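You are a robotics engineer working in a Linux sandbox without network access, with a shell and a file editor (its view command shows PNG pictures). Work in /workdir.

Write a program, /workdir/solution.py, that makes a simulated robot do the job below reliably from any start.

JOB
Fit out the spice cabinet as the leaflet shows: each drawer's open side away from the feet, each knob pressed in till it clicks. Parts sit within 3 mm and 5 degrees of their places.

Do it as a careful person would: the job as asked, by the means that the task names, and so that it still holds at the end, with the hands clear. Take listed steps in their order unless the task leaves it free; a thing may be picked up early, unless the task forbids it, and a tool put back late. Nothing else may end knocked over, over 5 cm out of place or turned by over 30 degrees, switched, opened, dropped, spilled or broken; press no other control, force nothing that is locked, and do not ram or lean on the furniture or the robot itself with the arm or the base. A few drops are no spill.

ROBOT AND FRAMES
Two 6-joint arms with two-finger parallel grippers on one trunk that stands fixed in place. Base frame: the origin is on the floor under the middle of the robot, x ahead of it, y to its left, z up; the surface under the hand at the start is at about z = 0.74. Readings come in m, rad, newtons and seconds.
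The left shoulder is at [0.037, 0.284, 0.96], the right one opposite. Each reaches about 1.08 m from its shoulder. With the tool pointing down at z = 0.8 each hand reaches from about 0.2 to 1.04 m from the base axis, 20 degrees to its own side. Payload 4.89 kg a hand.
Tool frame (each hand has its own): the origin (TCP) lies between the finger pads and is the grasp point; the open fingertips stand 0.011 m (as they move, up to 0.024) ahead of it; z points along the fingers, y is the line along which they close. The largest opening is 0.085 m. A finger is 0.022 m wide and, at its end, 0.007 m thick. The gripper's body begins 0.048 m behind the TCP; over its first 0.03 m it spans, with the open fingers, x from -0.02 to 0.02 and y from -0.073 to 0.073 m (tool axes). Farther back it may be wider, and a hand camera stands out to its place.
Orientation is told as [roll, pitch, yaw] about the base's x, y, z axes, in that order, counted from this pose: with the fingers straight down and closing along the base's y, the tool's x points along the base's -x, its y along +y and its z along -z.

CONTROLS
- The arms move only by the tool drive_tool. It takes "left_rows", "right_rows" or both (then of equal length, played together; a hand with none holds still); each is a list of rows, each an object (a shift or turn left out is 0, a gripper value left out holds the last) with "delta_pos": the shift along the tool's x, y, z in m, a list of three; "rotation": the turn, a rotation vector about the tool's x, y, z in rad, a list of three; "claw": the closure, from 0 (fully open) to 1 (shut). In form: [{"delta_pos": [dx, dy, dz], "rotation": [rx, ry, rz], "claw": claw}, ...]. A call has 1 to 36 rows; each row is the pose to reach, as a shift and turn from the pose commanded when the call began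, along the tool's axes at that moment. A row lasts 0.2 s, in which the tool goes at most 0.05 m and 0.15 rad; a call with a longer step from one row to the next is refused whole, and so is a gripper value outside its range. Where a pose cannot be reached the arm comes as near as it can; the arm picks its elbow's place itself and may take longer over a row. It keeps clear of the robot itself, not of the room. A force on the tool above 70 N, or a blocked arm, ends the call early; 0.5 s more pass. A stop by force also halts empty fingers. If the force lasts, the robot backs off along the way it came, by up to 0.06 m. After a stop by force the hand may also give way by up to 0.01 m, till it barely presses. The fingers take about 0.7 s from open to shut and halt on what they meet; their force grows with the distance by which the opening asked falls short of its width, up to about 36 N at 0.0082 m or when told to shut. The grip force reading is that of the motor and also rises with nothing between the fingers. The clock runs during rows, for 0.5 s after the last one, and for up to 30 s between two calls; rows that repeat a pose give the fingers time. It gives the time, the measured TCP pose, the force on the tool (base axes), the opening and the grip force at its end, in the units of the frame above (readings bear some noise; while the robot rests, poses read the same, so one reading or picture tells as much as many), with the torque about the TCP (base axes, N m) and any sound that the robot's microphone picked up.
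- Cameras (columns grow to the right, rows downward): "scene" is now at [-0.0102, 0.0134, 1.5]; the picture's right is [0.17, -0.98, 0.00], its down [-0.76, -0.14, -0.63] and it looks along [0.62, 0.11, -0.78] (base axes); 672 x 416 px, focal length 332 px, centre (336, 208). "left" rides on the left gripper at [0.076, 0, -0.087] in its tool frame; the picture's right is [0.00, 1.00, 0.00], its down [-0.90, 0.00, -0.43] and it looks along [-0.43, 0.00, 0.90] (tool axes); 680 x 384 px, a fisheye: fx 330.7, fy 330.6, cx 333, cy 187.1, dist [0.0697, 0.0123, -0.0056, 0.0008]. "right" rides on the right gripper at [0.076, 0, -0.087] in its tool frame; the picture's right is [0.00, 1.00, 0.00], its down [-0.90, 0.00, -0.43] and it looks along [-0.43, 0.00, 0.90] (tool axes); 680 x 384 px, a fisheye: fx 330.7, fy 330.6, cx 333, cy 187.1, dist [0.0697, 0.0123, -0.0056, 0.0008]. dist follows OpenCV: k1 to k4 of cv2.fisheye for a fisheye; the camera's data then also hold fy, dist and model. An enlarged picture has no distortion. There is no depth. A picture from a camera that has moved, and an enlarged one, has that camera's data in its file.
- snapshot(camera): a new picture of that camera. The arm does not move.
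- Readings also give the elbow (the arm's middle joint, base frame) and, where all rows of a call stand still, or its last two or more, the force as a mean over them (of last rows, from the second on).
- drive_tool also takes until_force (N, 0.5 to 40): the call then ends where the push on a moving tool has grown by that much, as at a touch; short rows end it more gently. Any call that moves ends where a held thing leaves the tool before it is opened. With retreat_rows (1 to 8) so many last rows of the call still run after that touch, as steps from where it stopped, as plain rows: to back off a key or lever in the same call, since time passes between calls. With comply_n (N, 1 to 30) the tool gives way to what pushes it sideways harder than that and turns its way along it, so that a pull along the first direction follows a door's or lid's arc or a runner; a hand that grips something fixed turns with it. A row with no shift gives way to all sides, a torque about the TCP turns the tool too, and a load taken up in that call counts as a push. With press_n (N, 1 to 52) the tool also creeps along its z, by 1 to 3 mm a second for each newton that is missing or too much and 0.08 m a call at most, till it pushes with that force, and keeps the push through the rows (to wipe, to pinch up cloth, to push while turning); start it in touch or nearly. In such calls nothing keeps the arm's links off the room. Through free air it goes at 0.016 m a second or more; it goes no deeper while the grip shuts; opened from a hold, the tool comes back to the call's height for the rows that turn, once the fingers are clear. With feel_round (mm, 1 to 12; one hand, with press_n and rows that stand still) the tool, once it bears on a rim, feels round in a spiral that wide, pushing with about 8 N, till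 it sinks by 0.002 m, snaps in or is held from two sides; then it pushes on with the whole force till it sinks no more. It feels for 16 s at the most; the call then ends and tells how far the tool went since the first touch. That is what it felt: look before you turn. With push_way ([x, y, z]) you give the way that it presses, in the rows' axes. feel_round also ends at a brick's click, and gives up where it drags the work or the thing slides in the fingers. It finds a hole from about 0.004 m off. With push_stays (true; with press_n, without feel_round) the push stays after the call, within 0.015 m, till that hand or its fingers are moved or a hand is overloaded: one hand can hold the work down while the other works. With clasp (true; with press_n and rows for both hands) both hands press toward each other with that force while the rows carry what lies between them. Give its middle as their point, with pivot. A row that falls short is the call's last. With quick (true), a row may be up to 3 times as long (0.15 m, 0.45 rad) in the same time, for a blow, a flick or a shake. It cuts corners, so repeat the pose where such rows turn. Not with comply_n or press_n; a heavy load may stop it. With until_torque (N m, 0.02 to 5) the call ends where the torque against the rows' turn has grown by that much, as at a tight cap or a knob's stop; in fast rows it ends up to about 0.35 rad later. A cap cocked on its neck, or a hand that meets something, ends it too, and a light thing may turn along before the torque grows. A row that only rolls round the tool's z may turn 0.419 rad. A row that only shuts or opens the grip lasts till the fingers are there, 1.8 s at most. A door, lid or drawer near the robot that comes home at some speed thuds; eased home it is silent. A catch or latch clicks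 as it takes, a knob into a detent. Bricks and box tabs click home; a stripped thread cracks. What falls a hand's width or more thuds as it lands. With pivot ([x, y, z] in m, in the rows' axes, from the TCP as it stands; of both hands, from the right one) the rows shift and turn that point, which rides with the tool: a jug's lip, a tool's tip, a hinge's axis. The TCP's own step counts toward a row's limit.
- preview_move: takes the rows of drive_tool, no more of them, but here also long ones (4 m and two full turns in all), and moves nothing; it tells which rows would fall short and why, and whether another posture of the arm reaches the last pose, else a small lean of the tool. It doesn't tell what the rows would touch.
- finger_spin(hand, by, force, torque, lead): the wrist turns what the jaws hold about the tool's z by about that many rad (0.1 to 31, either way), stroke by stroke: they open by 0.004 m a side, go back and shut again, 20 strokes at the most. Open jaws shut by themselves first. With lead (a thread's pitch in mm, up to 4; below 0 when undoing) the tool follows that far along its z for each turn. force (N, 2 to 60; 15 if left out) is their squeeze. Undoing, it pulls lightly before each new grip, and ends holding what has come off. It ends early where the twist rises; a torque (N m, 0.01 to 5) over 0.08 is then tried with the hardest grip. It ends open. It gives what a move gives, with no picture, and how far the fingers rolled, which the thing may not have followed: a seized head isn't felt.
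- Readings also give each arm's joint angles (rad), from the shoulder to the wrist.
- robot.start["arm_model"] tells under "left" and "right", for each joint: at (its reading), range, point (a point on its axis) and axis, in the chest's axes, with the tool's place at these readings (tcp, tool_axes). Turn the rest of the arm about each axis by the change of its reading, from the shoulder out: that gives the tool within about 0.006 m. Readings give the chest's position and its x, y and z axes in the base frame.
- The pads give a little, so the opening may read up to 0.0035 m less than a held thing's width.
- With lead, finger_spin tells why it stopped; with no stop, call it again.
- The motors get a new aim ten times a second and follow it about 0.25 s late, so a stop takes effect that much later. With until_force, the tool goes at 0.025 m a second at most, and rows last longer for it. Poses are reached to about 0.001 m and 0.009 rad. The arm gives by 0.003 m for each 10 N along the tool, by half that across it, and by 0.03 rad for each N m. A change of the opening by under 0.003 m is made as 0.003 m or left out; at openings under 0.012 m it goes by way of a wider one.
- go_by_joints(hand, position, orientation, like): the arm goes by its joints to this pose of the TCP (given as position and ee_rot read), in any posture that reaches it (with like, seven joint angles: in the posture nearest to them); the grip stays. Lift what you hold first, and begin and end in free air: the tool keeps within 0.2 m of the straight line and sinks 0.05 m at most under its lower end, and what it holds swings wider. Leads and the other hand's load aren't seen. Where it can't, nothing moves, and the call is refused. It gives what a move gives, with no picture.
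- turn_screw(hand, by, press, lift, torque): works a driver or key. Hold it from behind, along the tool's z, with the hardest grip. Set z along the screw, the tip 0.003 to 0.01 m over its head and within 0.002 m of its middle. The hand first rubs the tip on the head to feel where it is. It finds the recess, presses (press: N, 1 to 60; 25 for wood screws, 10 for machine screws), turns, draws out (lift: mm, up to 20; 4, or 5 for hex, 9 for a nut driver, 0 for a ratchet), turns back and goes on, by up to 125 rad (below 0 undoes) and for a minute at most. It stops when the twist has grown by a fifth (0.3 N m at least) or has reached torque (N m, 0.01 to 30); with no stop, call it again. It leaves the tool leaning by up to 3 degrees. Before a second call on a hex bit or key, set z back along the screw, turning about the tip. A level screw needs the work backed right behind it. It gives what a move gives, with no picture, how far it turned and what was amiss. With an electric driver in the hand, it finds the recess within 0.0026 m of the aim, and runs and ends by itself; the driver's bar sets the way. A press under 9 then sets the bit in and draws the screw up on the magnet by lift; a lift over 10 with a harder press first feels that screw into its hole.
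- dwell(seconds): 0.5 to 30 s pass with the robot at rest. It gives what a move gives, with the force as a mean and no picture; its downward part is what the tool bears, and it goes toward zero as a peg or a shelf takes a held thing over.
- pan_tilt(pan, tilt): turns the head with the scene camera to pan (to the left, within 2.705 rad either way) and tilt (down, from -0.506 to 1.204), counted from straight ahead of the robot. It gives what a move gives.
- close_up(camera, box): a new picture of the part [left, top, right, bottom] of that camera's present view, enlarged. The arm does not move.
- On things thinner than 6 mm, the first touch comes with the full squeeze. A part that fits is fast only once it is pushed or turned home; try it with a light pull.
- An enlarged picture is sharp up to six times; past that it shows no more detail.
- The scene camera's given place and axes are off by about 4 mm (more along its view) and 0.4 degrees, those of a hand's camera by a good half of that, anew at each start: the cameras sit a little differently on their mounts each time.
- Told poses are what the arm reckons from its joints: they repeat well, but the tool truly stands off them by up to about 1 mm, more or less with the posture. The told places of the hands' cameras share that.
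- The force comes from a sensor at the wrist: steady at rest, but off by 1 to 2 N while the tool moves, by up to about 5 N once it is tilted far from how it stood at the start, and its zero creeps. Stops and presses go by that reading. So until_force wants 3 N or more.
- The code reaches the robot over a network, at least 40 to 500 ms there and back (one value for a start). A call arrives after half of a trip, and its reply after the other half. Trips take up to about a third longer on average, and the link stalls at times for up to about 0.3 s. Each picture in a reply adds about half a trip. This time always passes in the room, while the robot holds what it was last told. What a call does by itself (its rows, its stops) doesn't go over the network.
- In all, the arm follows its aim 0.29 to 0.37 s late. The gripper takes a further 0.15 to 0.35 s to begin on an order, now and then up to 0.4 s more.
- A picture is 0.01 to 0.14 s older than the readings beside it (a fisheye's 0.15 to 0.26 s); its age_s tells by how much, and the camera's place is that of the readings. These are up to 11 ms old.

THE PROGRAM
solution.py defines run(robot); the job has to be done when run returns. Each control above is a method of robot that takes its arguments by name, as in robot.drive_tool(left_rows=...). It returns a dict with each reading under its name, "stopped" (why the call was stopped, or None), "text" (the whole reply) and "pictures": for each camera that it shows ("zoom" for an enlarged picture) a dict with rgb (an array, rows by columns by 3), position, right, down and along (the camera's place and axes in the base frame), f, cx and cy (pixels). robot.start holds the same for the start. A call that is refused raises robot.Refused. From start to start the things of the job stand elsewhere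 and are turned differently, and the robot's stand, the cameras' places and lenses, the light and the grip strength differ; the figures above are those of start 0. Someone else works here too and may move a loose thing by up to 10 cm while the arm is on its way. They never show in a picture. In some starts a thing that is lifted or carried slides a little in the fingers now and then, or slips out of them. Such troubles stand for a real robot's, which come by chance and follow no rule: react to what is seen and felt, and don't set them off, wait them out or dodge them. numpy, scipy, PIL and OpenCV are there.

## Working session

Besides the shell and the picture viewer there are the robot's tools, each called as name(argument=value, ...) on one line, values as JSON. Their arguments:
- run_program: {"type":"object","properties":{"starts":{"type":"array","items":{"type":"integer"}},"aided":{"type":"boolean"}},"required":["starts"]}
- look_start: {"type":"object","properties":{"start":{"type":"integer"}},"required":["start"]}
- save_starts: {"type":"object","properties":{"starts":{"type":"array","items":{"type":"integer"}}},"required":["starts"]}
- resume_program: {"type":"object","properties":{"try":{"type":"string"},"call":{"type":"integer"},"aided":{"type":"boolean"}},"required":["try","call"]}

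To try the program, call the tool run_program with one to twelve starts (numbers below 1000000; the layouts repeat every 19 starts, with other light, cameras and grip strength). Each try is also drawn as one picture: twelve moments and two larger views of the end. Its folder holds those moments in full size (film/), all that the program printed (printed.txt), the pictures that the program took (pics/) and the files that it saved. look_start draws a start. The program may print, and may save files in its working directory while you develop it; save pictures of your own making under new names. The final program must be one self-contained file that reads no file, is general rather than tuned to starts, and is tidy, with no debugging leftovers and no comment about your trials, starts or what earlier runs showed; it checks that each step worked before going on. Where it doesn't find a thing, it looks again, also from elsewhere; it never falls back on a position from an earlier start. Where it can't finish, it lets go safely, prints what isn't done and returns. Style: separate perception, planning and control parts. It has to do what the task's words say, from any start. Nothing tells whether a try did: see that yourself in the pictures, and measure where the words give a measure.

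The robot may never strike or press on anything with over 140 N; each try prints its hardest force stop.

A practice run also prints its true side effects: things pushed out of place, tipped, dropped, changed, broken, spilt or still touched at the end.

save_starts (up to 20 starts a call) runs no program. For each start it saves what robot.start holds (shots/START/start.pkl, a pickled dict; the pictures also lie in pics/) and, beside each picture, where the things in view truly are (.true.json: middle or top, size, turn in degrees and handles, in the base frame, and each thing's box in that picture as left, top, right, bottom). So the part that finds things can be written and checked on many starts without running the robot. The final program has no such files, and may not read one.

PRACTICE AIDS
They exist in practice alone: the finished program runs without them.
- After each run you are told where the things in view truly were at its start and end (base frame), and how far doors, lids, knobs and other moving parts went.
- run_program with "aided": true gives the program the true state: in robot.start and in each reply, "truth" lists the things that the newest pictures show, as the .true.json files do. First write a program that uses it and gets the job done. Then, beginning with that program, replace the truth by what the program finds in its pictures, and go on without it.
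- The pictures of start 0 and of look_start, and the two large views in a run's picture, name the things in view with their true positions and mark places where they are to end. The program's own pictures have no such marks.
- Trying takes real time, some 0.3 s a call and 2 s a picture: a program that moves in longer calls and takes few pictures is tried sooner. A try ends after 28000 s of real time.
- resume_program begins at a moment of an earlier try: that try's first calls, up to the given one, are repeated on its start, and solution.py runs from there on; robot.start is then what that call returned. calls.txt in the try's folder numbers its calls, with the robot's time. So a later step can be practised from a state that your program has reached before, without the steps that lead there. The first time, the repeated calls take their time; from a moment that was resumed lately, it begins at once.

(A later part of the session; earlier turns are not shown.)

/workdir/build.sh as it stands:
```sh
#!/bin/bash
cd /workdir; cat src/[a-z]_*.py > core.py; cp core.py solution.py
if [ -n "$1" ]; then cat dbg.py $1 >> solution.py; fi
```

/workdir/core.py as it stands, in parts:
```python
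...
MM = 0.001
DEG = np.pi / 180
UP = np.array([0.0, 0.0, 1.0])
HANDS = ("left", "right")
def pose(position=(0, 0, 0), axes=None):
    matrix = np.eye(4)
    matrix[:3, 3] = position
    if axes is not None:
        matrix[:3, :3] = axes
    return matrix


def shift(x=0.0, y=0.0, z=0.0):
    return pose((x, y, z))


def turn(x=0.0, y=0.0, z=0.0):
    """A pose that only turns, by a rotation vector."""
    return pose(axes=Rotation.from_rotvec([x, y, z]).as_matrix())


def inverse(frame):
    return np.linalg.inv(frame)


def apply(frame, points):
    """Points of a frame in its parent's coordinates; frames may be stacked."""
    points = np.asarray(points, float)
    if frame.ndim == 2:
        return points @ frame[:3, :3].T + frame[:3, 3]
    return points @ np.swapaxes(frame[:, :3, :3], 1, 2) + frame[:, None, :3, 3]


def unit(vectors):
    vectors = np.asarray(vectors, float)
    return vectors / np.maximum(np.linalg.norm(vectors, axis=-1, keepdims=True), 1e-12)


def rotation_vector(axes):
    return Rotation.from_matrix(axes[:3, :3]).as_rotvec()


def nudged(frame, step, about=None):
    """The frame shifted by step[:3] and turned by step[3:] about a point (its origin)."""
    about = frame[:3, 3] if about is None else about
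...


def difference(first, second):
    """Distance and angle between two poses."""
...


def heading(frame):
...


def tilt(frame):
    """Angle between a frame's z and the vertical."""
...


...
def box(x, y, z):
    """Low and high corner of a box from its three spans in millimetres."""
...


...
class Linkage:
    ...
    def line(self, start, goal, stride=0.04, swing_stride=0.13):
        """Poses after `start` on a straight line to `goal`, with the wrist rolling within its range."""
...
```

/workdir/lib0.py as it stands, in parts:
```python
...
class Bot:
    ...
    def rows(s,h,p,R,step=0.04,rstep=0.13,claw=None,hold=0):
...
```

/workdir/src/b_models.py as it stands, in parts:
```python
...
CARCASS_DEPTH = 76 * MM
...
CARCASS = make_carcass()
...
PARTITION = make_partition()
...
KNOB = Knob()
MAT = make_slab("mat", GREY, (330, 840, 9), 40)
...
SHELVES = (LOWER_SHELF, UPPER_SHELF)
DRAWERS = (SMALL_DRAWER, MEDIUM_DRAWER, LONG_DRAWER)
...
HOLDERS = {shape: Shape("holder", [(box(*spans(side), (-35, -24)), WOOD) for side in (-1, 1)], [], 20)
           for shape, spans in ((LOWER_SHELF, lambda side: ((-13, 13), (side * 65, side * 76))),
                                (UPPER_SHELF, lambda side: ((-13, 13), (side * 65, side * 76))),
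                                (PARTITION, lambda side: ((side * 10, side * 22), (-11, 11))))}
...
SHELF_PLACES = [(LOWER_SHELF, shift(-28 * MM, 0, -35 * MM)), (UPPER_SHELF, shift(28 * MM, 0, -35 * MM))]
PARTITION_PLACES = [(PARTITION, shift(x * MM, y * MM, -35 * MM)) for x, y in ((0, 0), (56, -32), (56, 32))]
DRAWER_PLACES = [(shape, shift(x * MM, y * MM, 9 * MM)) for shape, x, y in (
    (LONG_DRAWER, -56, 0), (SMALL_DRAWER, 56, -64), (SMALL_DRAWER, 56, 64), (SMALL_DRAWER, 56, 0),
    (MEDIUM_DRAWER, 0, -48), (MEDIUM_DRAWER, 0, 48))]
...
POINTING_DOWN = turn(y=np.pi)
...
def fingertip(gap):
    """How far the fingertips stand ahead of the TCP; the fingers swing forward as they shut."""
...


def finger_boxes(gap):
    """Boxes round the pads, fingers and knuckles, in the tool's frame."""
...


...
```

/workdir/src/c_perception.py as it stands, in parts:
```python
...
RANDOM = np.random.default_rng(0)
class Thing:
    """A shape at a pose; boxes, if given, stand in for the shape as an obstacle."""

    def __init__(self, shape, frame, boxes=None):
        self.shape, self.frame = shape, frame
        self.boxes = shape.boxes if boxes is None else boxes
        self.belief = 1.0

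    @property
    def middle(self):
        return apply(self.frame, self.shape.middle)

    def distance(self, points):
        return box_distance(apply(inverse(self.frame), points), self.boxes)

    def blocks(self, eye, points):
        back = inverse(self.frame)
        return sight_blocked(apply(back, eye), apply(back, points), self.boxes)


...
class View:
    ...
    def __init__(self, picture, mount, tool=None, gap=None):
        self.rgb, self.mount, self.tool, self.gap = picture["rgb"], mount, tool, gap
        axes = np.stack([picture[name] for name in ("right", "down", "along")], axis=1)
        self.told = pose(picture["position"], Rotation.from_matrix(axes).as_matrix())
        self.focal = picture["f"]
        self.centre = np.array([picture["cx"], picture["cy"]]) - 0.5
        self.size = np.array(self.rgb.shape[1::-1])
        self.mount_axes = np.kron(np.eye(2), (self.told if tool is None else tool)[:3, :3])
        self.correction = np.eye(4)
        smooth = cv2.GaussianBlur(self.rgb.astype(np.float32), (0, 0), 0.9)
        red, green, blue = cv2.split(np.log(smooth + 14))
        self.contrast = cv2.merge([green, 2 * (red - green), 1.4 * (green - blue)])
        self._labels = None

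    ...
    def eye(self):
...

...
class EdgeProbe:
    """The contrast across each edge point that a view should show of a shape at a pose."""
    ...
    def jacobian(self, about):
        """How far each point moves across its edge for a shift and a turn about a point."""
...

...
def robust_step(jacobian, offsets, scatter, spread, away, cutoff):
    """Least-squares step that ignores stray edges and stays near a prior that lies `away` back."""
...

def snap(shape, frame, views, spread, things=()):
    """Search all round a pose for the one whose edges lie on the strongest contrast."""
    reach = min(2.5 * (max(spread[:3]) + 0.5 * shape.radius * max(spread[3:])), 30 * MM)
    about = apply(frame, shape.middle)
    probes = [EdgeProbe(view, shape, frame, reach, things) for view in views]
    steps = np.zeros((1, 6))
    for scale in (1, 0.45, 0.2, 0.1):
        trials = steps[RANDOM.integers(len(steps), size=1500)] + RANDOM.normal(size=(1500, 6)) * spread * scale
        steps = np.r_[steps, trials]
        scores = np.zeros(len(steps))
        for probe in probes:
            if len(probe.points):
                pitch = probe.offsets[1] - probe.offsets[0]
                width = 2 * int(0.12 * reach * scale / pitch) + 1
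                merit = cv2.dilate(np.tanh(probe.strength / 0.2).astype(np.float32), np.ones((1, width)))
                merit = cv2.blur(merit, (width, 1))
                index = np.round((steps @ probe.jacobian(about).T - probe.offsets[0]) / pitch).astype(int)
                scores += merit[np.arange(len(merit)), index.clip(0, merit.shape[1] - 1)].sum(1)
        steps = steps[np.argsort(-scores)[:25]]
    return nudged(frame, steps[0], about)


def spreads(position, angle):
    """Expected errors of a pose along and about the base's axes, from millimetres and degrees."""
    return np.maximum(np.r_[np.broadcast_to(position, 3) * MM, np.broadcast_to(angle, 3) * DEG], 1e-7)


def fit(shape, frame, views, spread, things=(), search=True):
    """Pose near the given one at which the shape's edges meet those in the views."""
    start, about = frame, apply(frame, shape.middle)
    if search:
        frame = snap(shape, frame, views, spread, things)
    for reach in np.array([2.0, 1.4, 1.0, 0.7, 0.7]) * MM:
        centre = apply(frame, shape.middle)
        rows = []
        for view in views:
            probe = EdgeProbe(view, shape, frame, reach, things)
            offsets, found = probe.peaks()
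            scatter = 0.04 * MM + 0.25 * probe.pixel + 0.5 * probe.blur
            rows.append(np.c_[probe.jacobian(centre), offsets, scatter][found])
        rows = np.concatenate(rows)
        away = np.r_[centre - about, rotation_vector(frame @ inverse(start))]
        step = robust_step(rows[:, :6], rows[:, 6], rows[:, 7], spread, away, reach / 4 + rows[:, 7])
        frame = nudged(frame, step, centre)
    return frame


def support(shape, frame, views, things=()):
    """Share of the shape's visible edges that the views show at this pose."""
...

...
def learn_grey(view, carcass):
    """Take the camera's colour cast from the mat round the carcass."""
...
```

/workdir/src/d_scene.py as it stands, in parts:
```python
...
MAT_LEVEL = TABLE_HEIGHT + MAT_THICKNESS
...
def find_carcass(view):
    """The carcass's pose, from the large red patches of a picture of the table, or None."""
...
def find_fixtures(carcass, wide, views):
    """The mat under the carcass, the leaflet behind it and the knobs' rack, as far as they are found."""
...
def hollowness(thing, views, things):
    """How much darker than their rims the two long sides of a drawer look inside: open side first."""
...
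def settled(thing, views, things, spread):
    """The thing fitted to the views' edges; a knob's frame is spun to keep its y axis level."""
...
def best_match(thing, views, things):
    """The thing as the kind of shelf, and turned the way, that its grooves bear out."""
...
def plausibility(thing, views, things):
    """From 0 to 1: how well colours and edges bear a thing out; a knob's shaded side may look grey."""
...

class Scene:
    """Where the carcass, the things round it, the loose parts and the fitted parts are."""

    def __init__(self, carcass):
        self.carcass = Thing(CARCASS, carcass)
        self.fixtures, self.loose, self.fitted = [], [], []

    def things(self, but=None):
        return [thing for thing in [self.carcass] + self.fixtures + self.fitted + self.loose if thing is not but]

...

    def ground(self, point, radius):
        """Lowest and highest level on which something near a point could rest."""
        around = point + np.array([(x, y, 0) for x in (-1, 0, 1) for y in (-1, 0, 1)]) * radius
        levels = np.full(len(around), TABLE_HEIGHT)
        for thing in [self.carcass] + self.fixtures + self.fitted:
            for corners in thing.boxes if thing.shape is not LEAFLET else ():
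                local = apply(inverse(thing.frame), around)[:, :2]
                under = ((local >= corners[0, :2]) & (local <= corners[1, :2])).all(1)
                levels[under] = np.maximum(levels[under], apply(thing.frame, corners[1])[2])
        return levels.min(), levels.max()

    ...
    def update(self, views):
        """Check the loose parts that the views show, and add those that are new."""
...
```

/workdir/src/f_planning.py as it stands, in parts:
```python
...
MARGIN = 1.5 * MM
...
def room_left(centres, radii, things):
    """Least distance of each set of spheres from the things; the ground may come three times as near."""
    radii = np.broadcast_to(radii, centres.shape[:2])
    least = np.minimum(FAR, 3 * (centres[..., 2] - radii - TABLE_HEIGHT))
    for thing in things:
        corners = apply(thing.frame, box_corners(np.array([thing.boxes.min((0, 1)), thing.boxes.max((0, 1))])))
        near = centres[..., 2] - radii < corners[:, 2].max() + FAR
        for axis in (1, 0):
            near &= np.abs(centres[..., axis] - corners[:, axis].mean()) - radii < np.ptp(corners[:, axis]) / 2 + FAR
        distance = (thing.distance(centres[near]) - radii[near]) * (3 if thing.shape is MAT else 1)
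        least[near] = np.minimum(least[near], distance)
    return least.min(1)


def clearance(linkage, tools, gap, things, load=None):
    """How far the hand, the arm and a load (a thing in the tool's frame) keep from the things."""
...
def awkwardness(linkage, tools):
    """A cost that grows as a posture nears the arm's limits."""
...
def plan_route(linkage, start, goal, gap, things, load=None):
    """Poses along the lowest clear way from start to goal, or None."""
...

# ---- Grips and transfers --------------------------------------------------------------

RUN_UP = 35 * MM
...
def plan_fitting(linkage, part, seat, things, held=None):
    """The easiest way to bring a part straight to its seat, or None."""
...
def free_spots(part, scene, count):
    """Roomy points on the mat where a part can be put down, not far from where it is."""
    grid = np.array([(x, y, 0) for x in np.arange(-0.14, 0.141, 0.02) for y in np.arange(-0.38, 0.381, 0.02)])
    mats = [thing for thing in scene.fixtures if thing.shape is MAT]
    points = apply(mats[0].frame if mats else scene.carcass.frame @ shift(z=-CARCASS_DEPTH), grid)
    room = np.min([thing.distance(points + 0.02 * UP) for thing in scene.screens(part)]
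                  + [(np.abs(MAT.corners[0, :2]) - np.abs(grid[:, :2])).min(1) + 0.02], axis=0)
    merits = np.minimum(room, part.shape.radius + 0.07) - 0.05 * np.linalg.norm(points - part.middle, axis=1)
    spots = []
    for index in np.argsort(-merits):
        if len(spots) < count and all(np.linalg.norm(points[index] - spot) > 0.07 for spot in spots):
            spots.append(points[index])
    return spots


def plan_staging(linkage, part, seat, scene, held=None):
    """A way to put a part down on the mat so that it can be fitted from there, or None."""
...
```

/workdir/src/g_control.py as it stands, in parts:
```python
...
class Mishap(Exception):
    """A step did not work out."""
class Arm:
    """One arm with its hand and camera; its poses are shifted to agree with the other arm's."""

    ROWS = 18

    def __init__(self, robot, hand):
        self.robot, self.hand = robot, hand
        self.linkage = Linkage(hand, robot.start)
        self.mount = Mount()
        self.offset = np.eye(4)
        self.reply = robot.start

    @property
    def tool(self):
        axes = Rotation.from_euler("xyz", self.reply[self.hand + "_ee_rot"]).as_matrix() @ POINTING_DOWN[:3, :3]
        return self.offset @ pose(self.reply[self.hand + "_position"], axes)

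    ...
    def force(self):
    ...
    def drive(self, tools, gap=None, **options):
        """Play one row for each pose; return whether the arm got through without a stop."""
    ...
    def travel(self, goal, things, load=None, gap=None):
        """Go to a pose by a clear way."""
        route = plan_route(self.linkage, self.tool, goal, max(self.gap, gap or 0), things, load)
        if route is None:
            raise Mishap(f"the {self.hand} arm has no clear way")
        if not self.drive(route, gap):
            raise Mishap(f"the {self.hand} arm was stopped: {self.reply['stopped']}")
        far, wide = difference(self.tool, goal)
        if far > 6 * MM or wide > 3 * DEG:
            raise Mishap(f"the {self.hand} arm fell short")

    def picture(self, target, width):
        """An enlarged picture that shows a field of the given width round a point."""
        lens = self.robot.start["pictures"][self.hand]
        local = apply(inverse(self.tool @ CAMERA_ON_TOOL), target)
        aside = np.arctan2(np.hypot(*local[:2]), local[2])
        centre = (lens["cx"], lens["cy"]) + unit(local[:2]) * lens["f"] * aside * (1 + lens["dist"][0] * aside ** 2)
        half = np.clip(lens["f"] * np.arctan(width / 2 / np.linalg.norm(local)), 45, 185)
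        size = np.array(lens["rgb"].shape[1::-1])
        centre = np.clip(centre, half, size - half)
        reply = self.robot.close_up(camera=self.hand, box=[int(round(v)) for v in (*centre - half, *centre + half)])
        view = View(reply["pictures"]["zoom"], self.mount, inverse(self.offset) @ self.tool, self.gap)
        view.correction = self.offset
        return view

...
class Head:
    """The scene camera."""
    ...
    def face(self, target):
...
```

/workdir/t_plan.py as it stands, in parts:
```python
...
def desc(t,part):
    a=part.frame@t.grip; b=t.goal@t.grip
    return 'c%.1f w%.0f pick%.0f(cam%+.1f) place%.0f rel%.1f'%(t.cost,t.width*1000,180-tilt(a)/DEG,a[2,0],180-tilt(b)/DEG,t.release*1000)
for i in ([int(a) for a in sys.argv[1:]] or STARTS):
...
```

```bash
cd /workdir && python - <<'EOF'
s=open('src/c_perception.py').read()
s=s.replace('''def snap(shape, frame, views, spread, things=()):''','''def snap(shape, frame, views, spread, basis, things):''')
s=s.replace("index = np.round((steps @ probe.jacobian(about).T - probe.offsets[0]) / pitch).astype(int)","index = np.round((steps @ (probe.jacobian(about) @ basis).T - probe.offsets[0]) / pitch).astype(int)")
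s=s.replace("    return nudged(frame, steps[0], about)","    return nudged(frame, basis @ steps[0], about)")
s=s.replace('''def fit(shape, frame, views, spread, things=(), search=True):
    """Pose near the given one at which the shape's edges meet those in the views."""
    start, about = frame, apply(frame, shape.middle)
    if search:
        frame = snap(shape, frame, views, spread, things)
''','''def fit(shape, frame, views, spread, things=(), axes=np.eye(3)):
    """Pose near the given one, within a spread along some axes, at which the shape's edges meet those seen."""
    start, about, basis = frame, apply(frame, shape.middle), np.kron(np.eye(2), axes)
    frame = snap(shape, frame, views, spread, basis, things)
''')
s=s.replace('''        step = robust_step(rows[:, :6], rows[:, 6], rows[:, 7], spread, away, reach / 4 + rows[:, 7])
        frame = nudged(frame, step, centre)''','''        step = robust_step(rows[:, :6] @ basis, rows[:, 6], rows[:, 7], spread, away @ basis, reach / 4 + rows[:, 7])
        frame = nudged(frame, basis @ step, centre)''')
s=s.replace('''"""Expected errors of a pose along and about the base's axes, from millimetres and degrees."""''','''"""Expected errors of a pose along and about three axes, from millimetres and degrees."""''')
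open('src/c_perception.py','w').write(s)

s=open('src/d_scene.py').read()
s=s.replace('''class Scene:
''','''def in_hand(part, views, tool, things):
    """A part that is pinched at about a pose, fitted to the views; it may have slid between the pads."""
    fits = [Thing(part.shape, fit(part.shape, part.frame, views, spread, things, tool[:3, :3]))
            for spread in (spreads((0.7, 0.3, 0.7), (0.3, 1, 0.3)), spreads((6, 0.5, 6), (2, 10, 2)))]
    for thing in fits:
        thing.belief = support(part.shape, thing.frame, views, things)
    return fits[1] if fits[1].belief > fits[0].belief + 0.05 else fits[0]


def align(view, anchor, things):
    """Correct a view so that a known thing appears where it is; return that correction."""
    seen_at = fit(anchor.shape, anchor.frame, [view], spreads((0.8, 0.8, 0.2), (0.02, 0.02, 0.25)), things)
    correction = anchor.frame @ inverse(seen_at)
    view.correction = correction @ view.correction
    return correction


class Scene:
''')
s+='''
    def refine(self, thing, views):
        """Fit a loose part closely, and turn a drawer's frame to its open side; return whether that is known."""
        others = self.screens(thing)
        better = best_match(settled(thing, views, others, spreads(2, 3)), views, others)
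        thing.shape, thing.frame = better.shape, better.frame
        thing.belief = plausibility(thing, views, others)
        if thing.shape not in DRAWERS:
            return True
        ahead, behind = hollowness(thing, views, others)
        lead = (0.2 if ahead is None else ahead) - (0.2 if behind is None else behind)
        if lead < 0:
            thing.frame = thing.frame @ turn(z=np.pi)
        return abs(lead) > (0.25 if None not in (ahead, behind) else 0.15)
'''
open('src/d_scene.py','w').write(s)

s=open('src/g_control.py').read()
s=s.replace('''    ROWS = 18
''','''    ROWS = 18
    STEP, STEP_ANGLE = 1.15 * MM, 0.009
    RUBBING = np.diff([(across, along) for along, sweep in (
        (0, (0, 1, 2, 1, 0, -1, -2)), (1, range(-2, 3)), (0, (2,)), (-1, range(2, -3, -1)), (-2, range(-2, 4)),
        (0, (3,)), (2, range(3, -4, -1))) for across in sweep], axis=0)
''')
s=s.replace('''route = plan_route(self.linkage, self.tool, goal, max(self.gap, gap or 0), things, load)''','''route = plan_route(self.linkage, self.tool, goal, self.gap if gap is None else gap, things, load)''')
s=s.replace('''    def picture(self, target, width):
        """An enlarged picture that shows a field of the given width round a point."""
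        lens''','''    def nudge(self, offset=(0, 0, 0), twist=(0, 0, 0)):
        """Move a little from the pose last commanded, and stand still long enough to feel the force."""
        return self.drive([nudged(self.tool, np.r_[offset, twist])] * 3)

    def settle(self, goal, point=(0, 0, 0)):
        """Bring a point of the tool's frame as near to its place at a pose as the arm's steps allow."""
        for _ in range(4):
            twist = rotation_vector(goal @ inverse(self.tool))
            twist[np.abs(twist) < 0.6 * self.STEP_ANGLE] = 0
            offset = apply(goal, point) - apply(nudged(self.tool, np.r_[0, 0, 0, twist]), point)
            offset[np.abs(offset) < 0.57 * self.STEP] = 0
            if not (twist.any() or offset.any()) or not self.nudge(offset, twist):
                break

    def glide(self, goal, force=None):
        """Go straight to a pose, slowly and only till a touch if a force is given; return whether it got there."""
        if force is None:
            return self.drive(self.linkage.line(self.tool, goal, 0.015))
        return self.drive(self.linkage.line(self.tool, goal, 4 * MM), until_force=force)

    def set_gap(self, gap):
        self.drive([self.tool], gap)

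    def feel_in(self, depth, axes):
        """Lower a held part by a length, rubbing it along two axes where it bears on a rim; say if it went in."""
        self.nudge()
        unloaded, rubs, lowered, leaning = self.force, iter(self.RUBBING), 0.0, False
        while True:
            push = self.force - unloaded
            bearing = push[2] > 1.5 + 0.4 * np.hypot(*push[:2])
            if bearing and leaning:
                rub = next(rubs, None)
                if rub is None:
                    return False
                steps = rub @ axes
            elif lowered >= depth and not bearing:
                return True
            else:
                steps = np.r_[np.sign(push[:2]) * (np.abs(push[:2]) > 3), -1]
                lowered += self.STEP
            leaning = bearing
            if not self.nudge(steps * self.STEP):
                return False

    def picture(self, target, width):
        """An enlarged picture that shows a field of the given width round a point."""
        lens''')
s=s.replace('''    @property
    def rest(self):''','''    @property
    def body(self):
        """The hand as a thing that may hide others."""
        return Thing(None, self.tool, np.r_[finger_boxes(self.gap), [box((-62, 100), (-45, 45), (-300, -78))]])

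    @property
    def rest(self):''')
open('src/g_control.py','w').write(s)
EOF
cat > src/h_job.py <<'EOF'


# ======================================================================================
# The job
# ======================================================================================

class Job:
    """Looks over the table, then fits the parts one by one and checks each."""

    TRIES = 8
    HOVER = 12 * MM

    def __init__(self, robot):
        self.arms = {hand: Arm(robot, hand) for hand in HANDS}
        self.head = Head(robot)
        self.scene = None
        self.unseen = [Thing(MAT, shift(0.6, 0, 0.85), np.array([box((-400, 400), (-700, 700), (-110, 0))]))]

    # ---- Getting about ----

    def obstacles(self, but=None):
        return self.unseen + (self.scene.things(but) if self.scene else [])

    def park(self, arm):
        if difference(arm.tool, arm.rest)[0] > 0.02:
            arm.travel(arm.rest, self.obstacles())

    def use(self, arm):
        """The arm, once the other one is out of its way."""
        for other in self.arms.values():
            if other is not arm:
                self.park(other)
        return arm

    def arms_for(self, point):
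        """Both arms, the one on the point's side of the carcass first."""
        hands = HANDS if point[1] > self.scene.carcass.frame[1, 3] else HANDS[::-1]
        return [self.arms[hand] for hand in hands]

    def look(self, arm, target, distance, width, toward=UP, spin=None):
        return self.use(arm).look(target, distance, width, self.obstacles(), toward, spin)

    # ---- Looking ----

    def get_bearings(self):
        """Find the carcass and the things round it, and bring all three cameras into agreement on it."""
        for arm in self.arms.values():
            arm.glide(shift(z=max(0, 1.1 - arm.tool[2, 3])) @ arm.tool)
            self.park(arm)
        for x, y in ((0.6, 0), (0.6, 0.3), (0.6, -0.3), (0.85, 0)):
            self.head.face(np.array([x, y, MAT_LEVEL]))
            rough = find_carcass(self.head.picture(np.array([x, y, MAT_LEVEL]), 1.4))
            if rough is not None:
                break
        else:
            raise Mishap("the carcass is not in sight")
        self.scene = Scene(rough)
        self.head.face(rough[:3, 3])
        self.scene.fixtures = find_fixtures(self.scene.carcass, self.head.picture(rough[:3, 3] + [0.05, 0, 0], 1.05), [])
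        seen_at = np.array([self.calibrate(arm, rough) for arm in self.arms.values()])
        carcass = pose(seen_at[:, :3, 3].mean(0)) @ turn(z=np.angle(np.exp(1j * np.array(
            [heading(frame) for frame in seen_at])).sum()))
        self.scene.carcass.frame = carcass
        for arm, frame in zip(self.arms.values(), seen_at):
            arm.offset = pose(carcass[:3, 3] - frame[:3, 3])
            self.park(arm)
        near, wide = self.head.picture(carcass[:3, 3], 0.4), self.head.picture(carcass[:3, 3] + [0.05, 0, 0], 1.05)
        calibrate([near, wide], carcass, spreads(0.1, 0.02), spreads(5, 0.4))
        learn_grey(wide, carcass)
        views = self.overviews([(-0.09, 0.29), (0.19, 0.29), (0.2, 0.04), (-0.16, 0.04),
                                (-0.16, -0.04), (0.15, -0.29), (-0.1, -0.31)])
        self.scene.fixtures = find_fixtures(self.scene.carcass, wide, views) or self.scene.fixtures
        self.scene.update(views)
        self.scene.add_holders()
        self.unseen = []

    def calibrate(self, arm, rough):
        """Learn how an arm's camera sits from views of the carcass; return the carcass's pose as it sees it."""
        side, views = arm.linkage.mirror[1, 1], []
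        for spin, lean, distance in ((-90, 0.45, 0.3), (0, 0.45, 0.34), (90, 0.45, 0.3), (150, 0, 0.24), (90, 0, 0.42)):
            toward = apply(turn(z=side * spin * DEG) @ turn(y=-lean), UP)
            views.append(self.look(arm, rough[:3, 3], distance, max(0.33, 1.1 * distance), toward, side * spin * DEG))
        frame = fit(CARCASS, rough, views[:1], spreads((10, 10, 2), (0.2, 0.2, 1)))
        frame = calibrate(views, pose(frame[:3, 3]) @ turn(z=heading(frame)), spreads(10, (0.05, 0.05, 2)), spreads(3, 0.25))
        learn_grey(views[-1], frame)
        if support(CARCASS, frame, views) < 0.5:
            raise Mishap(f"the {arm.hand} camera does not make out the carcass")
        return frame

    def overviews(self, spots, toward=UP):
        """Pictures from high over some spots of the table, given from the carcass's middle."""
        views = []
        for x, y in spots:
            target = apply(self.scene.carcass.frame, (x, y, -CARCASS_DEPTH))
            try:
                views.append(self.look(self.arms_for(target)[0], target, 0.42, 0.5, toward))
            except Mishap as mishap:
                print(mishap)
        return views

    def search(self):
        """Look over the whole table again, from other places than before."""
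        lean = unit(np.r_[RANDOM.uniform(-0.3, 0.3, 2), 1])
        spots = np.array([(-0.15, 0.36), (0.17, 0.36), (0.17, 0.08), (-0.2, 0.08),
                          (-0.2, -0.08), (0.17, -0.08), (0.17, -0.36), (-0.15, -0.36)])
        self.scene.update(self.overviews(spots + RANDOM.uniform(-0.04, 0.04, 2), lean))

    def examine(self, arm, part):
        """Look at a loose part from two sides; return what is truly there, or None."""
        across = part.frame[:3, 0] if abs(part.frame[2, 0]) < 0.7 else part.frame[:3, 1]
        across, size, views = unit(across * [1, 1, 0]), part.shape.radius, []
        for lean in (0.5, 0.85):
            views += [self.look(arm, part.middle, 0.17 + size, 0.12 + 2 * size, unit(UP + side * lean * across))
                      for side in (1, -1)]
            self.scene.update(views)
            found = [thing for thing in self.scene.loose if thing.shape.colour == part.shape.colour
                     and np.linalg.norm(thing.middle - part.middle) < 0.5 * size + 5 * MM]
            if not found:
                return None
            thing = min(found, key=lambda thing: np.linalg.norm(thing.middle - part.middle))
            if self.scene.refine(thing, views):
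                break
        return thing

    # ---- Choosing ----

    def plan(self, part, seat):
        """The arm and the transfer that bring a part straight to its seat, or None."""
        for arm in self.arms_for(part.middle):
            transfer = plan_fitting(arm.linkage, part, seat, self.obstacles(part))
            if transfer is not None:
                return arm, transfer
        return None

    def choose(self, shape, seat):
        """The loose part of a shape that looks easiest to fit, or None."""
        def effort(part):
            plan = self.plan(part, seat) if part.shape is shape else None
            return (8 if plan is None else plan[1].cost) + 15 * (1 - part.belief) + 5 * part.mishaps

        kinds = SHELVES if shape in SHELVES else (shape,)
        return min((part for part in self.scene.loose if part.shape in kinds), key=effort, default=None)

    # ---- Handling ----

    def take(self, arm, part, transfer):
        """Grip a loose part and lift it; return it as a thing in the tool's frame."""
        shape, others = part.shape, self.scene.screens(part)
        self.use(arm).travel(part.frame @ transfer.grip @ shift(z=-RUN_UP), self.obstacles(), gap=transfer.opening)
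        views = [arm.picture(part.middle, 0.03 + 2.4 * shape.radius)]
        part.frame = fit(shape, part.frame, views, spreads((1, 1, 0.5), 0.7), others)
        if plausibility(part, views, others) < 0.6:
            raise Mishap(f"the {shape.name} is no longer where it was")
        grasp = part.frame @ transfer.grip
        arm.glide(grasp, force=8)
        if difference(arm.tool, grasp)[0] > 3 * MM:
            arm.glide(grasp @ shift(z=-RUN_UP))
            raise Mishap(f"the fingers met something on their way to the {shape.name}")
        arm.settle(grasp)
        off = inverse(arm.tool) @ grasp
        arm.set_gap(0)
        if not -5 * MM < arm.gap - transfer.width < 3 * MM:
            arm.set_gap(transfer.opening)
            arm.glide(grasp @ shift(z=-RUN_UP))
            raise Mishap(f"the fingers did not get hold of the {shape.name}")
        self.scene.loose.remove(part)
        load = Thing(shape, shift(off[0, 3], 0, off[2, 3]) @ turn(y=rotation_vector(off)[1]) @ inverse(transfer.grip))
        if not arm.glide(shift(z=30 * MM) @ arm.tool):
            raise Mishap(f"the {shape.name} did not come up: {arm.reply['stopped']}")
        return load

    def measure(self, arm, load, anchor):
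        """Find where a load sits in the hand; return the correction that a thing near it gives for the hand's pose."""
        part, screens = Thing(load.shape, arm.tool @ load.frame), self.scene.screens(anchor)
        near = arm.picture(part.middle - self.HOVER * UP, 0.1 + 2 * load.shape.radius)
        far = self.head.picture(part.middle - self.HOVER * UP, 0.15 + 2 * load.shape.radius)
        correction = align(near, anchor, screens + [part])
        align(far, anchor, screens + [part, arm.body])
        tool = correction @ arm.tool
        far.screens = [arm.body]
        part = in_hand(Thing(load.shape, tool @ load.frame), [near, far], tool, self.scene.screens())
        if part.belief < 0.35:
            raise Mishap(f"the {load.shape.name} is not seen in the hand")
        load.frame = inverse(tool) @ part.frame
        return correction

    def insert(self, arm, load, transfer, anchor):
        """Bring a held part over its seat, feel it in, lower it and let it go."""
        shape = load.shape
        foot = apply(transfer.goal, shape.corners)[:, 2].min()
        depth = anchor.frame[2, 3] - foot
        nose = apply(inverse(transfer.goal), np.r_[transfer.goal[:2, 3], foot])
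        axes = self.scene.carcass.frame[:3, :2].T[::-1 if shape is PARTITION else 1]

        def tool_at(height):
            return inverse(correction) @ shift(z=height) @ transfer.goal @ inverse(load.frame)

        correction = np.eye(4)
        for _ in range(3):
            for _ in range(3):
                arm.travel(tool_at(depth + self.HOVER), self.obstacles(), load)
                correction = self.measure(arm, load, anchor)
                far, wide = difference(arm.tool, tool_at(depth + self.HOVER))
                if far < 3 * MM and wide < 2 * DEG:
                    break
            arm.glide(tool_at(depth + 2 * MM))
            arm.settle(tool_at(depth + 2 * MM), apply(load.frame, nose))
            if arm.feel_in(2 * MM + min(6 * MM, 0.45 * depth), axes):
                wanted = tool_at(transfer.release or -3 * MM)[2, 3]
                arm.glide(shift(z=wanted - arm.tool[2, 3]) @ arm.tool, force=10)
                if arm.tool[2, 3] - tool_at(transfer.release)[2, 3] < 3 * MM:
                    return self.let_go(arm, transfer)
            arm.glide(shift(z=tool_at(depth + self.HOVER)[2, 3] - arm.tool[2, 3]) @ arm.tool)
        raise Mishap(f"the {shape.name} does not go in")

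    def let_go(self, arm, transfer):
        arm.set_gap(transfer.opening)
        arm.glide(arm.tool @ shift(z=-RUN_UP))

    def put_down(self, arm, load, transfer):
        """Set a held part down on the mat."""
        arm.travel(shift(z=25 * MM) @ transfer.goal @ inverse(load.frame), self.obstacles(), load)
        part = Thing(load.shape, arm.tool @ load.frame)
        view = arm.picture(part.middle, 0.03 + 2.4 * load.shape.radius)
        load.frame = inverse(arm.tool) @ in_hand(part, [view], arm.tool, []).frame
        goal = transfer.goal @ inverse(load.frame)
        arm.glide(shift(z=8 * MM) @ goal)
        arm.glide(shift(z=transfer.release or -2 * MM) @ goal, force=4)
        self.scene.loose.append(Thing(load.shape, arm.tool @ load.frame))
        self.let_go(arm, transfer)

    def press(self, arm, part, proud):
        """Push a part home with the shut fingers; return how far its top then stands over where it should."""
        top = np.r_[part.frame[:2, 3], apply(part.frame, part.shape.corners)[:, 2].max()]
        things = self.obstacles(part) + [Thing(part.shape, shift(z=proud) @ part.frame)]
        tool = plan_press(arm.linkage, arm.tool, top, self.obstacles(part))
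        arm.travel(shift(z=proud + 10 * MM) @ tool, things, gap=0)
        arm.glide(shift(z=-12 * MM) @ tool, force=35 if part.shape is KNOB else 12)
        height = arm.tool[2, 3] - tool[2, 3]
        arm.glide(shift(z=RUN_UP) @ arm.tool)
        return height

    def inspect(self, arm, shape, seat):
        """The part as it is seen in its seat, or None."""
        top = np.r_[seat[:2, 3], apply(seat, shape.corners)[:, 2].max()]
        views = [self.look(arm, top, 0.2, 0.3)]
        part = Thing(shape, fit(shape, seat, views, spreads((1, 1, 0.5), (0.2, 0.2, 0.5)), self.scene.screens()))
        return part if plausibility(part, views, self.scene.screens()) > 0.6 else None

    def fill(self, shape, seat, anchor):
        """Fit a part of a shape at a seat; return whether it is there."""
        for _ in range(self.TRIES):
            part = self.choose(shape, seat)
            if part is None:
                self.search()
                continue
            part.mishaps += 1
            part = self.examine(self.arms_for(part.middle)[0], part)
            if part is None or part.shape is not shape:
                continue
            plan = self.plan(part, seat)
            if plan is None:
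                for arm in self.arms_for(part.middle):
                    transfer = plan_staging(arm.linkage, part, seat, self.scene)
                    if transfer is not None:
                        self.put_down(arm, self.take(arm, part, transfer), transfer)
                        break
                continue
            arm, transfer = plan
            self.insert(arm, self.take(arm, part, transfer), transfer, anchor)
            self.press(arm, Thing(shape, seat), transfer.release + 3 * MM)
            part = self.inspect(arm, shape, seat)
            if part is not None:
                self.scene.fitted.append(part)
                return True
        return False

    def run(self):
        self.get_bearings()
        carcass = self.scene.carcass
        for shape, place in SHELF_PLACES + PARTITION_PLACES + DRAWER_PLACES:
            if not self.fill(shape, carcass.frame @ place, carcass):
                return
        drawers = [thing for thing in self.scene.fitted if thing.shape in DRAWERS]
        for drawer in drawers[1:] + drawers[:1]:
            if not self.fill(KNOB, drawer.frame, drawer):
                return
        for arm in self.arms.values():
            self.park(arm)


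def run(robot):
    Job(robot).run()
EOF
python - <<'EOF'
s=open('/workdir/src/c_perception.py').read()
s=s.replace("        self.belief = 1.0\n","        self.belief, self.mishaps = 1.0, 0\n")
s=s.replace("        self.correction = np.eye(4)\n        smooth","        self.correction, self.screens = np.eye(4), []\n        smooth")
s=s.replace("        for thing in things:\n            blocked |= thing.blocks(eye, short)","        for thing in [*things, *self.screens]:\n            blocked |= thing.blocks(eye, short)")
open('/workdir/src/c_perception.py','w').write(s)
s=open('/workdir/src/d_scene.py').read()
s=s.replace('''    def ground(self''','''    def add_holders(self):
        """Note the blocks that stay behind when a standing board is taken."""
        for thing in self.loose:
            if thing.shape in HOLDERS and abs(thing.frame[2, 2]) > 0.98:
                foot = np.r_[thing.frame[:2, 3], self.carcass.frame[2, 3] - CARCASS_DEPTH + 35 * MM]
                self.fixtures.append(Thing(HOLDERS[thing.shape], pose(foot) @ turn(z=heading(thing.frame))))

    def ground(self''')
open('/workdir/src/d_scene.py','w').write(s)
s=open('/workdir/src/f_planning.py').read()
s=s.replace('''# ---- Grips and transfers''','''def plan_press(linkage, start, point, things):
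    """Upright tool pose that puts the shut fingertips on a point."""
    tools = np.array([pose(point + fingertip(0) * UP) @ turn(z=spin * DEG) @ POINTING_DOWN for spin in range(0, 360, 45)])
    turning = Rotation.from_matrix(tools[:, :3, :3] @ start[:3, :3].T).magnitude()
    cramped = clearance(linkage, shift(z=5 * MM) @ tools, 0, things) < MARGIN
    return tools[np.argmin(turning + 3 * awkwardness(linkage, tools) + 100 * cramped)]


# ---- Grips and transfers''')
open('/workdir/src/f_planning.py','w').write(s)
EOF
cat > dbg.py <<'EOF'


# ---------------- development tracing ----------------
import pickle, time, traceback, os
LOG=[]; OUT=open('trace.txt','w'); TRUTH={}; T0=time.process_time(); NCALL=[0]; VERBOSE=True
def say(*a):
    print('[%d]'%NCALL[0],*a,file=OUT,flush=True)
def mm(v,n=1): return str(np.round(np.asarray(v)*1000,n).tolist()).replace(' ','')
def dpose(a,b,shape=None):
    p=(a[:3,3]-b[:3,3]) if shape is None else apply(a,shape.middle)-apply(b,shape.middle)
    return mm(p)+str(np.round(rotation_vector(a@inverse(b))/DEG,1).tolist()).replace(' ','')
class Spy:
    def __init__(s,robot): s.robot=robot; s.start=robot.start; s.Refused=robot.Refused; s.truth=robot.start.get('truth',[]); s.last=None
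    def __getattr__(s,n):
        f=getattr(s.robot,n)
        def call(**k):
            r=f(**k); NCALL[0]+=1
            if n=='close_up': s.last=r['pictures']['zoom']; s.truth=r.get('truth',[])
            extra=[l for l in r['text'].split('\n') if any(w in l.lower() for w in ('click','thud','sound','heard','slid','left the'))]
            if r.get('stopped') or extra: say('   !',n,(r.get('stopped') or '')[:110],extra,[ (k_,v) for k_,v in r.items() if 'sound' in k_])
            return r
        return call
def wrap(cls,name,before=None,after=None):
    f=getattr(cls,name) if not isinstance(cls,dict) else cls[name]
    def g(*a,**k):
        c=before(*a,**k) if before else None
        try: r=f(*a,**k)
        except Mishap as e:
            if not getattr(e,'said',0): say('MISHAP in',name,e); e.said=1
            raise
        if after: after(r,c,*a,**k)
        return r
    if isinstance(cls,dict): cls[name]=g
    else: setattr(cls,name,g)
JOB=[None]; SPY=[None]
def near_truth(t):
    c=[x for x in SPY[0].truth if np.linalg.norm(np.array(x['centre'])-t.middle)<0.02]
    if not c: return ''
    x=min(c,key=lambda x:np.linalg.norm(np.array(x['centre'])-t.middle))
    return ' ~%s e%s tilt%s dyaw%.1f'%(x['name'][:12],mm(t.middle-x['centre']),x['tilt'],(heading(t.frame)/DEG-x['yaw']-90+180)%360-180)
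def tdesc(t): return 'None' if t is None else '%s %s tilt%.1f b%.2f'%(t.shape.name,mm(t.middle,0),tilt(t.frame)/DEG,t.belief)+near_truth(t)
def keep(v,c,owner,*a,**k):
    v.pic=SPY[0].last; v.n=NCALL[0]; v.hand=getattr(owner,'hand','scene')
def snapshot_things(things): return [(t.shape.name if t.shape else None,t.frame.copy(),t.boxes) for t in things]
def vdump(v): return dict(pic=dict(v.pic,rgb=cv2.imencode('.jpg',v.rgb,[1,96])[1]),tool=v.tool,gap=v.gap,correction=v.correction,mount=vars(v.mount).copy(),hand=v.hand,n=v.n,screens=snapshot_things(v.screens))
def record(tag,views,things,**k):
    LOG.append(dict(tag=tag,n=NCALL[0],views=[vdump(v) for v in views],things=snapshot_things(things),scene=scene_dump(),**k))
def scene_dump():
    S=JOB[0].scene
    return dict(carcass=S.carcass.frame.copy(),fixtures=snapshot_things(S.fixtures),loose=snapshot_things(S.loose),fitted=snapshot_things(S.fitted))
G=globals()
wrap(Arm,'picture',after=keep); wrap(Head,'picture',after=keep)
wrap(Scene,'update',before=lambda s,v:(list(s.loose),time.process_time(),record('update',v,[])),after=lambda r,c,s,v:(say(' update %.0fs'%(time.process_time()-c[1]),'gone',[tdesc(t) for t in c[0] if t not in s.loose],'new',[tdesc(t) for t in s.loose if t not in c[0]]),record('updated',v,s.loose) if len(v)>4 else 0))
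wrap(Scene,'refine',after=lambda r,c,s,t,v:(say(' refine',r,tdesc(t),*([[None if h is None else round(float(h),2) for h in hollowness(t,v,s.screens(t))]] if t.shape in DRAWERS else [])),record('refine',v,[t])))
wrap(G,'align',after=lambda r,c,v,a,th:say('   align',v.hand,dpose(r@a.frame,a.frame),'sup%.2f'%support(a.shape,a.frame,[v],th),'n',len(EdgeProbe(v,a.shape,a.frame,MM,th).points)))
wrap(G,'in_hand',after=lambda r,c,p,v,tool,th:(say('   in_hand',dpose(inverse(tool)@r.frame,inverse(tool)@p.frame,p.shape),tdesc(r),['%.2f'%support(r.shape,r.frame,[x],th) for x in v]),record('in_hand',v,[r],prior=p.frame,tool=tool)))
wrap(Job,'take',before=lambda s,a,p,t:(say(' take',a.hand,'c%.1f w%.0f pick%.0f(cam%+.1f) place%.0f rel%.1f'%(t.cost,t.width*1000,180-tilt(p.frame@t.grip)/DEG,(p.frame@t.grip)[2,0],180-tilt(t.goal@t.grip)/DEG,t.release*1000)),p.frame.copy())[1],
     after=lambda r,c,s,a,p,t:say('   taken gap%.1f'%(a.gap*1000),'refit',dpose(p.frame,c,p.shape),'off',dpose(r.frame,inverse(t.grip),p.shape)))
wrap(Job,'fill',before=lambda s,sh,seat,an:say('FILL',sh.name,mm(seat[:3,3]),'cpu%.0f'%(time.process_time()-T0)),after=lambda r,c,*a:(say(' filled',r),save_state()))
wrap(Job,'press',after=lambda r,c,*a:say('   pressed',mm(r)))
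wrap(Job,'inspect',after=lambda r,c,s,a,sh,seat:say('   inspect',tdesc(r),dpose(r.frame,seat) if r else ''))
wrap(Job,'put_down',after=lambda r,c,s,*a:say('   put down',tdesc(s.scene.loose[-1])))
for n in ('examine','insert','search'): wrap(Job,n)
wrap(Job,'get_bearings',after=lambda r,c,s:(say('bearings',mm(s.scene.carcass.frame[:3,3]),[mm(a.offset[:3,3]) for a in s.arms.values()],[t.shape.name for t in s.scene.fixtures]),save_state()))
STEPS=[None]
def nudged_(r,c,a,offset=(0,0,0),twist=(0,0,0)):
    if STEPS[0] is not None:
        if not STEPS[0]: STEPS.append(a.force); STEPS[0].append('')
        else: STEPS[0].append('%s>%s'%(''.join('%+d'%round(x/a.STEP) for x in offset).replace('+0','.'),','.join('%.1f'%x for x in a.force-STEPS[-1])))
wrap(Arm,'nudge',after=nudged_)
wrap(Arm,'feel_in',before=lambda *a:STEPS.__setitem__(0,[]),after=lambda r,c,a,*k:(say('   feel',r,len(STEPS[0]),' '.join(STEPS[0][2:])),STEPS.__setitem__(0,None)))
wrap(Arm,'glide',after=lambda r,c,a,goal,force=None:say('   glide f%s left'%force,mm(a.tool[:3,3]-goal[:3,3]),'F',np.round(a.force,1)) if force and (not r or force>8) else 0)
def save_state():
    J=JOB[0]
    pickle.dump(dict(scene=scene_dump(),arms={h:(a.offset,vars(a.mount)) for h,a in J.arms.items()},head=(vars(J.head.mount),J.head.view.told),start={k:v for k,v in SPY[0].start.items() if k!='truth'}),open('state%d.pkl'%NCALL[0],'wb'))
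def run(robot):
    SPY[0]=Spy(robot)
    try:
        JOB[0]=Job(SPY[0]); main(JOB[0])
    except Exception:
        say(traceback.format_exc()); print(traceback.format_exc()[-600:])
    finally:
        say('END cpu%.0f'%(time.process_time()-T0)); pickle.dump(LOG,open('log.pkl','wb'))
def main(job): job.run()
EOF
echo "" > x0.py; ./build.sh x0.py; python -c "import solution"; rm -f trace.txt
```

```text
(no output)
```

run_program(starts=[1], aided=true)

```text
start 1: the program ran to its end; ended at 657 s after 311 calls; force stops 0; side effects: sc drawer2 is still touched; picture: runs/012_start1/film.png
truly, at the start (base frame, m): three-groove shelf middle [0.635, -0.175, 0.784], turned -90.0 degrees; one-groove shelf middle [0.575, -0.175, 0.784], turned -90.0 degrees; partition middle [0.495, -0.105, 0.784], turned -90.0 degrees; partition middle [0.495, -0.175, 0.784], turned -90.0 degrees; partition middle [0.495, -0.245, 0.784], turned -90.0 degrees; small spice drawer middle [0.625, 0.468, 0.787], turned -90.0 degrees; small spice drawer middle [0.625, 0.375, 0.787], turned -90.0 degrees; small spice drawer middle [0.698, 0.052, 0.785], turned -150.0 degrees; medium spice drawer middle [0.495, 0.384, 0.787], turned -35.0 degrees; medium spice drawer middle [0.531, 0.276, 0.787], turned -8.0 degrees; long spice drawer middle [0.391, 0.368, 0.787], turned -93.0 degrees; peg knob middle [0.384, 0.156, 0.76], turned -46.0 degrees; peg knob middle [0.372, -0.157, 0.76], turned -60.0 degrees; peg knob middle [0.367, 0.005, 0.76], turned -3.0 degrees; peg knob middle [0.367, -0.202, 0.76], turned -46.0 degrees; peg knob middle [0.41, -0.238, 0.767], turned -90.0 degrees
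truly, at the end (base frame, m): three-groove shelf middle [0.558, 0.1, 0.79], turned -90.0 degrees; one-groove shelf middle [0.502, 0.1, 0.79], turned -90.0 degrees; partition middle [0.586, 0.132, 0.79], turned -90.0 degrees; partition middle [0.585, 0.068, 0.79], turned -90.0 degrees; partition middle [0.53, 0.1, 0.79], turned -90.0 degrees; small spice drawer middle [0.586, 0.163, 0.795], turned -90.0 degrees; small spice drawer middle [0.586, 0.036, 0.795], turned -90.0 degrees; small spice drawer middle [0.7, 0.051, 0.815], turned -151.0 degrees; medium spice drawer middle [0.495, 0.384, 0.787], turned -35.0 degrees; medium spice drawer middle [0.531, 0.276, 0.787], turned -8.0 degrees; long spice drawer middle [0.474, 0.099, 0.795], turned -90.0 degrees; peg knob middle [0.385, 0.156, 0.76], turned -46.0 degrees; peg knob middle [0.372, -0.157, 0.76], turned -60.0 degrees; peg knob middle [0.367, 0.005, 0.76], turned -3.0 degrees; peg knob middle [0.368, -0.202, 0.76], turned -46.0 degrees; peg knob middle [0.41, -0.238, 0.767], turned -90.0 degrees
^^^^^^
  File "solution.py", line 1871, in fill
    self.insert(arm, self.take(arm, part, transfer), transfer, anchor)
    ~~~~~~~~~~~^^^^^^^^^^^^^^^^^^^^^^^^^^^^^^^^^^^^^^^^^^^^^^^^^^^^^^^
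  File "solution.py", line 1921, in g
    try: r=f(*a,**k)
           ~^^^^^^^^
  File "solution.py", line 1802, in insert
    arm.travel(tool_at(depth + self.HOVER), self.obstacles(), load)
    ~~~~~~~~~~^^^^^^^^^^^^^^^^^^^^^^^^^^^^^^^^^^^^^^^^^^^^^^^^^^^^^
  File "solution.py", line 1498, in travel
    raise Mishap(f"the {self.hand} arm has no clear way")
<run_path>.Mishap: the right arm has no clear way
```

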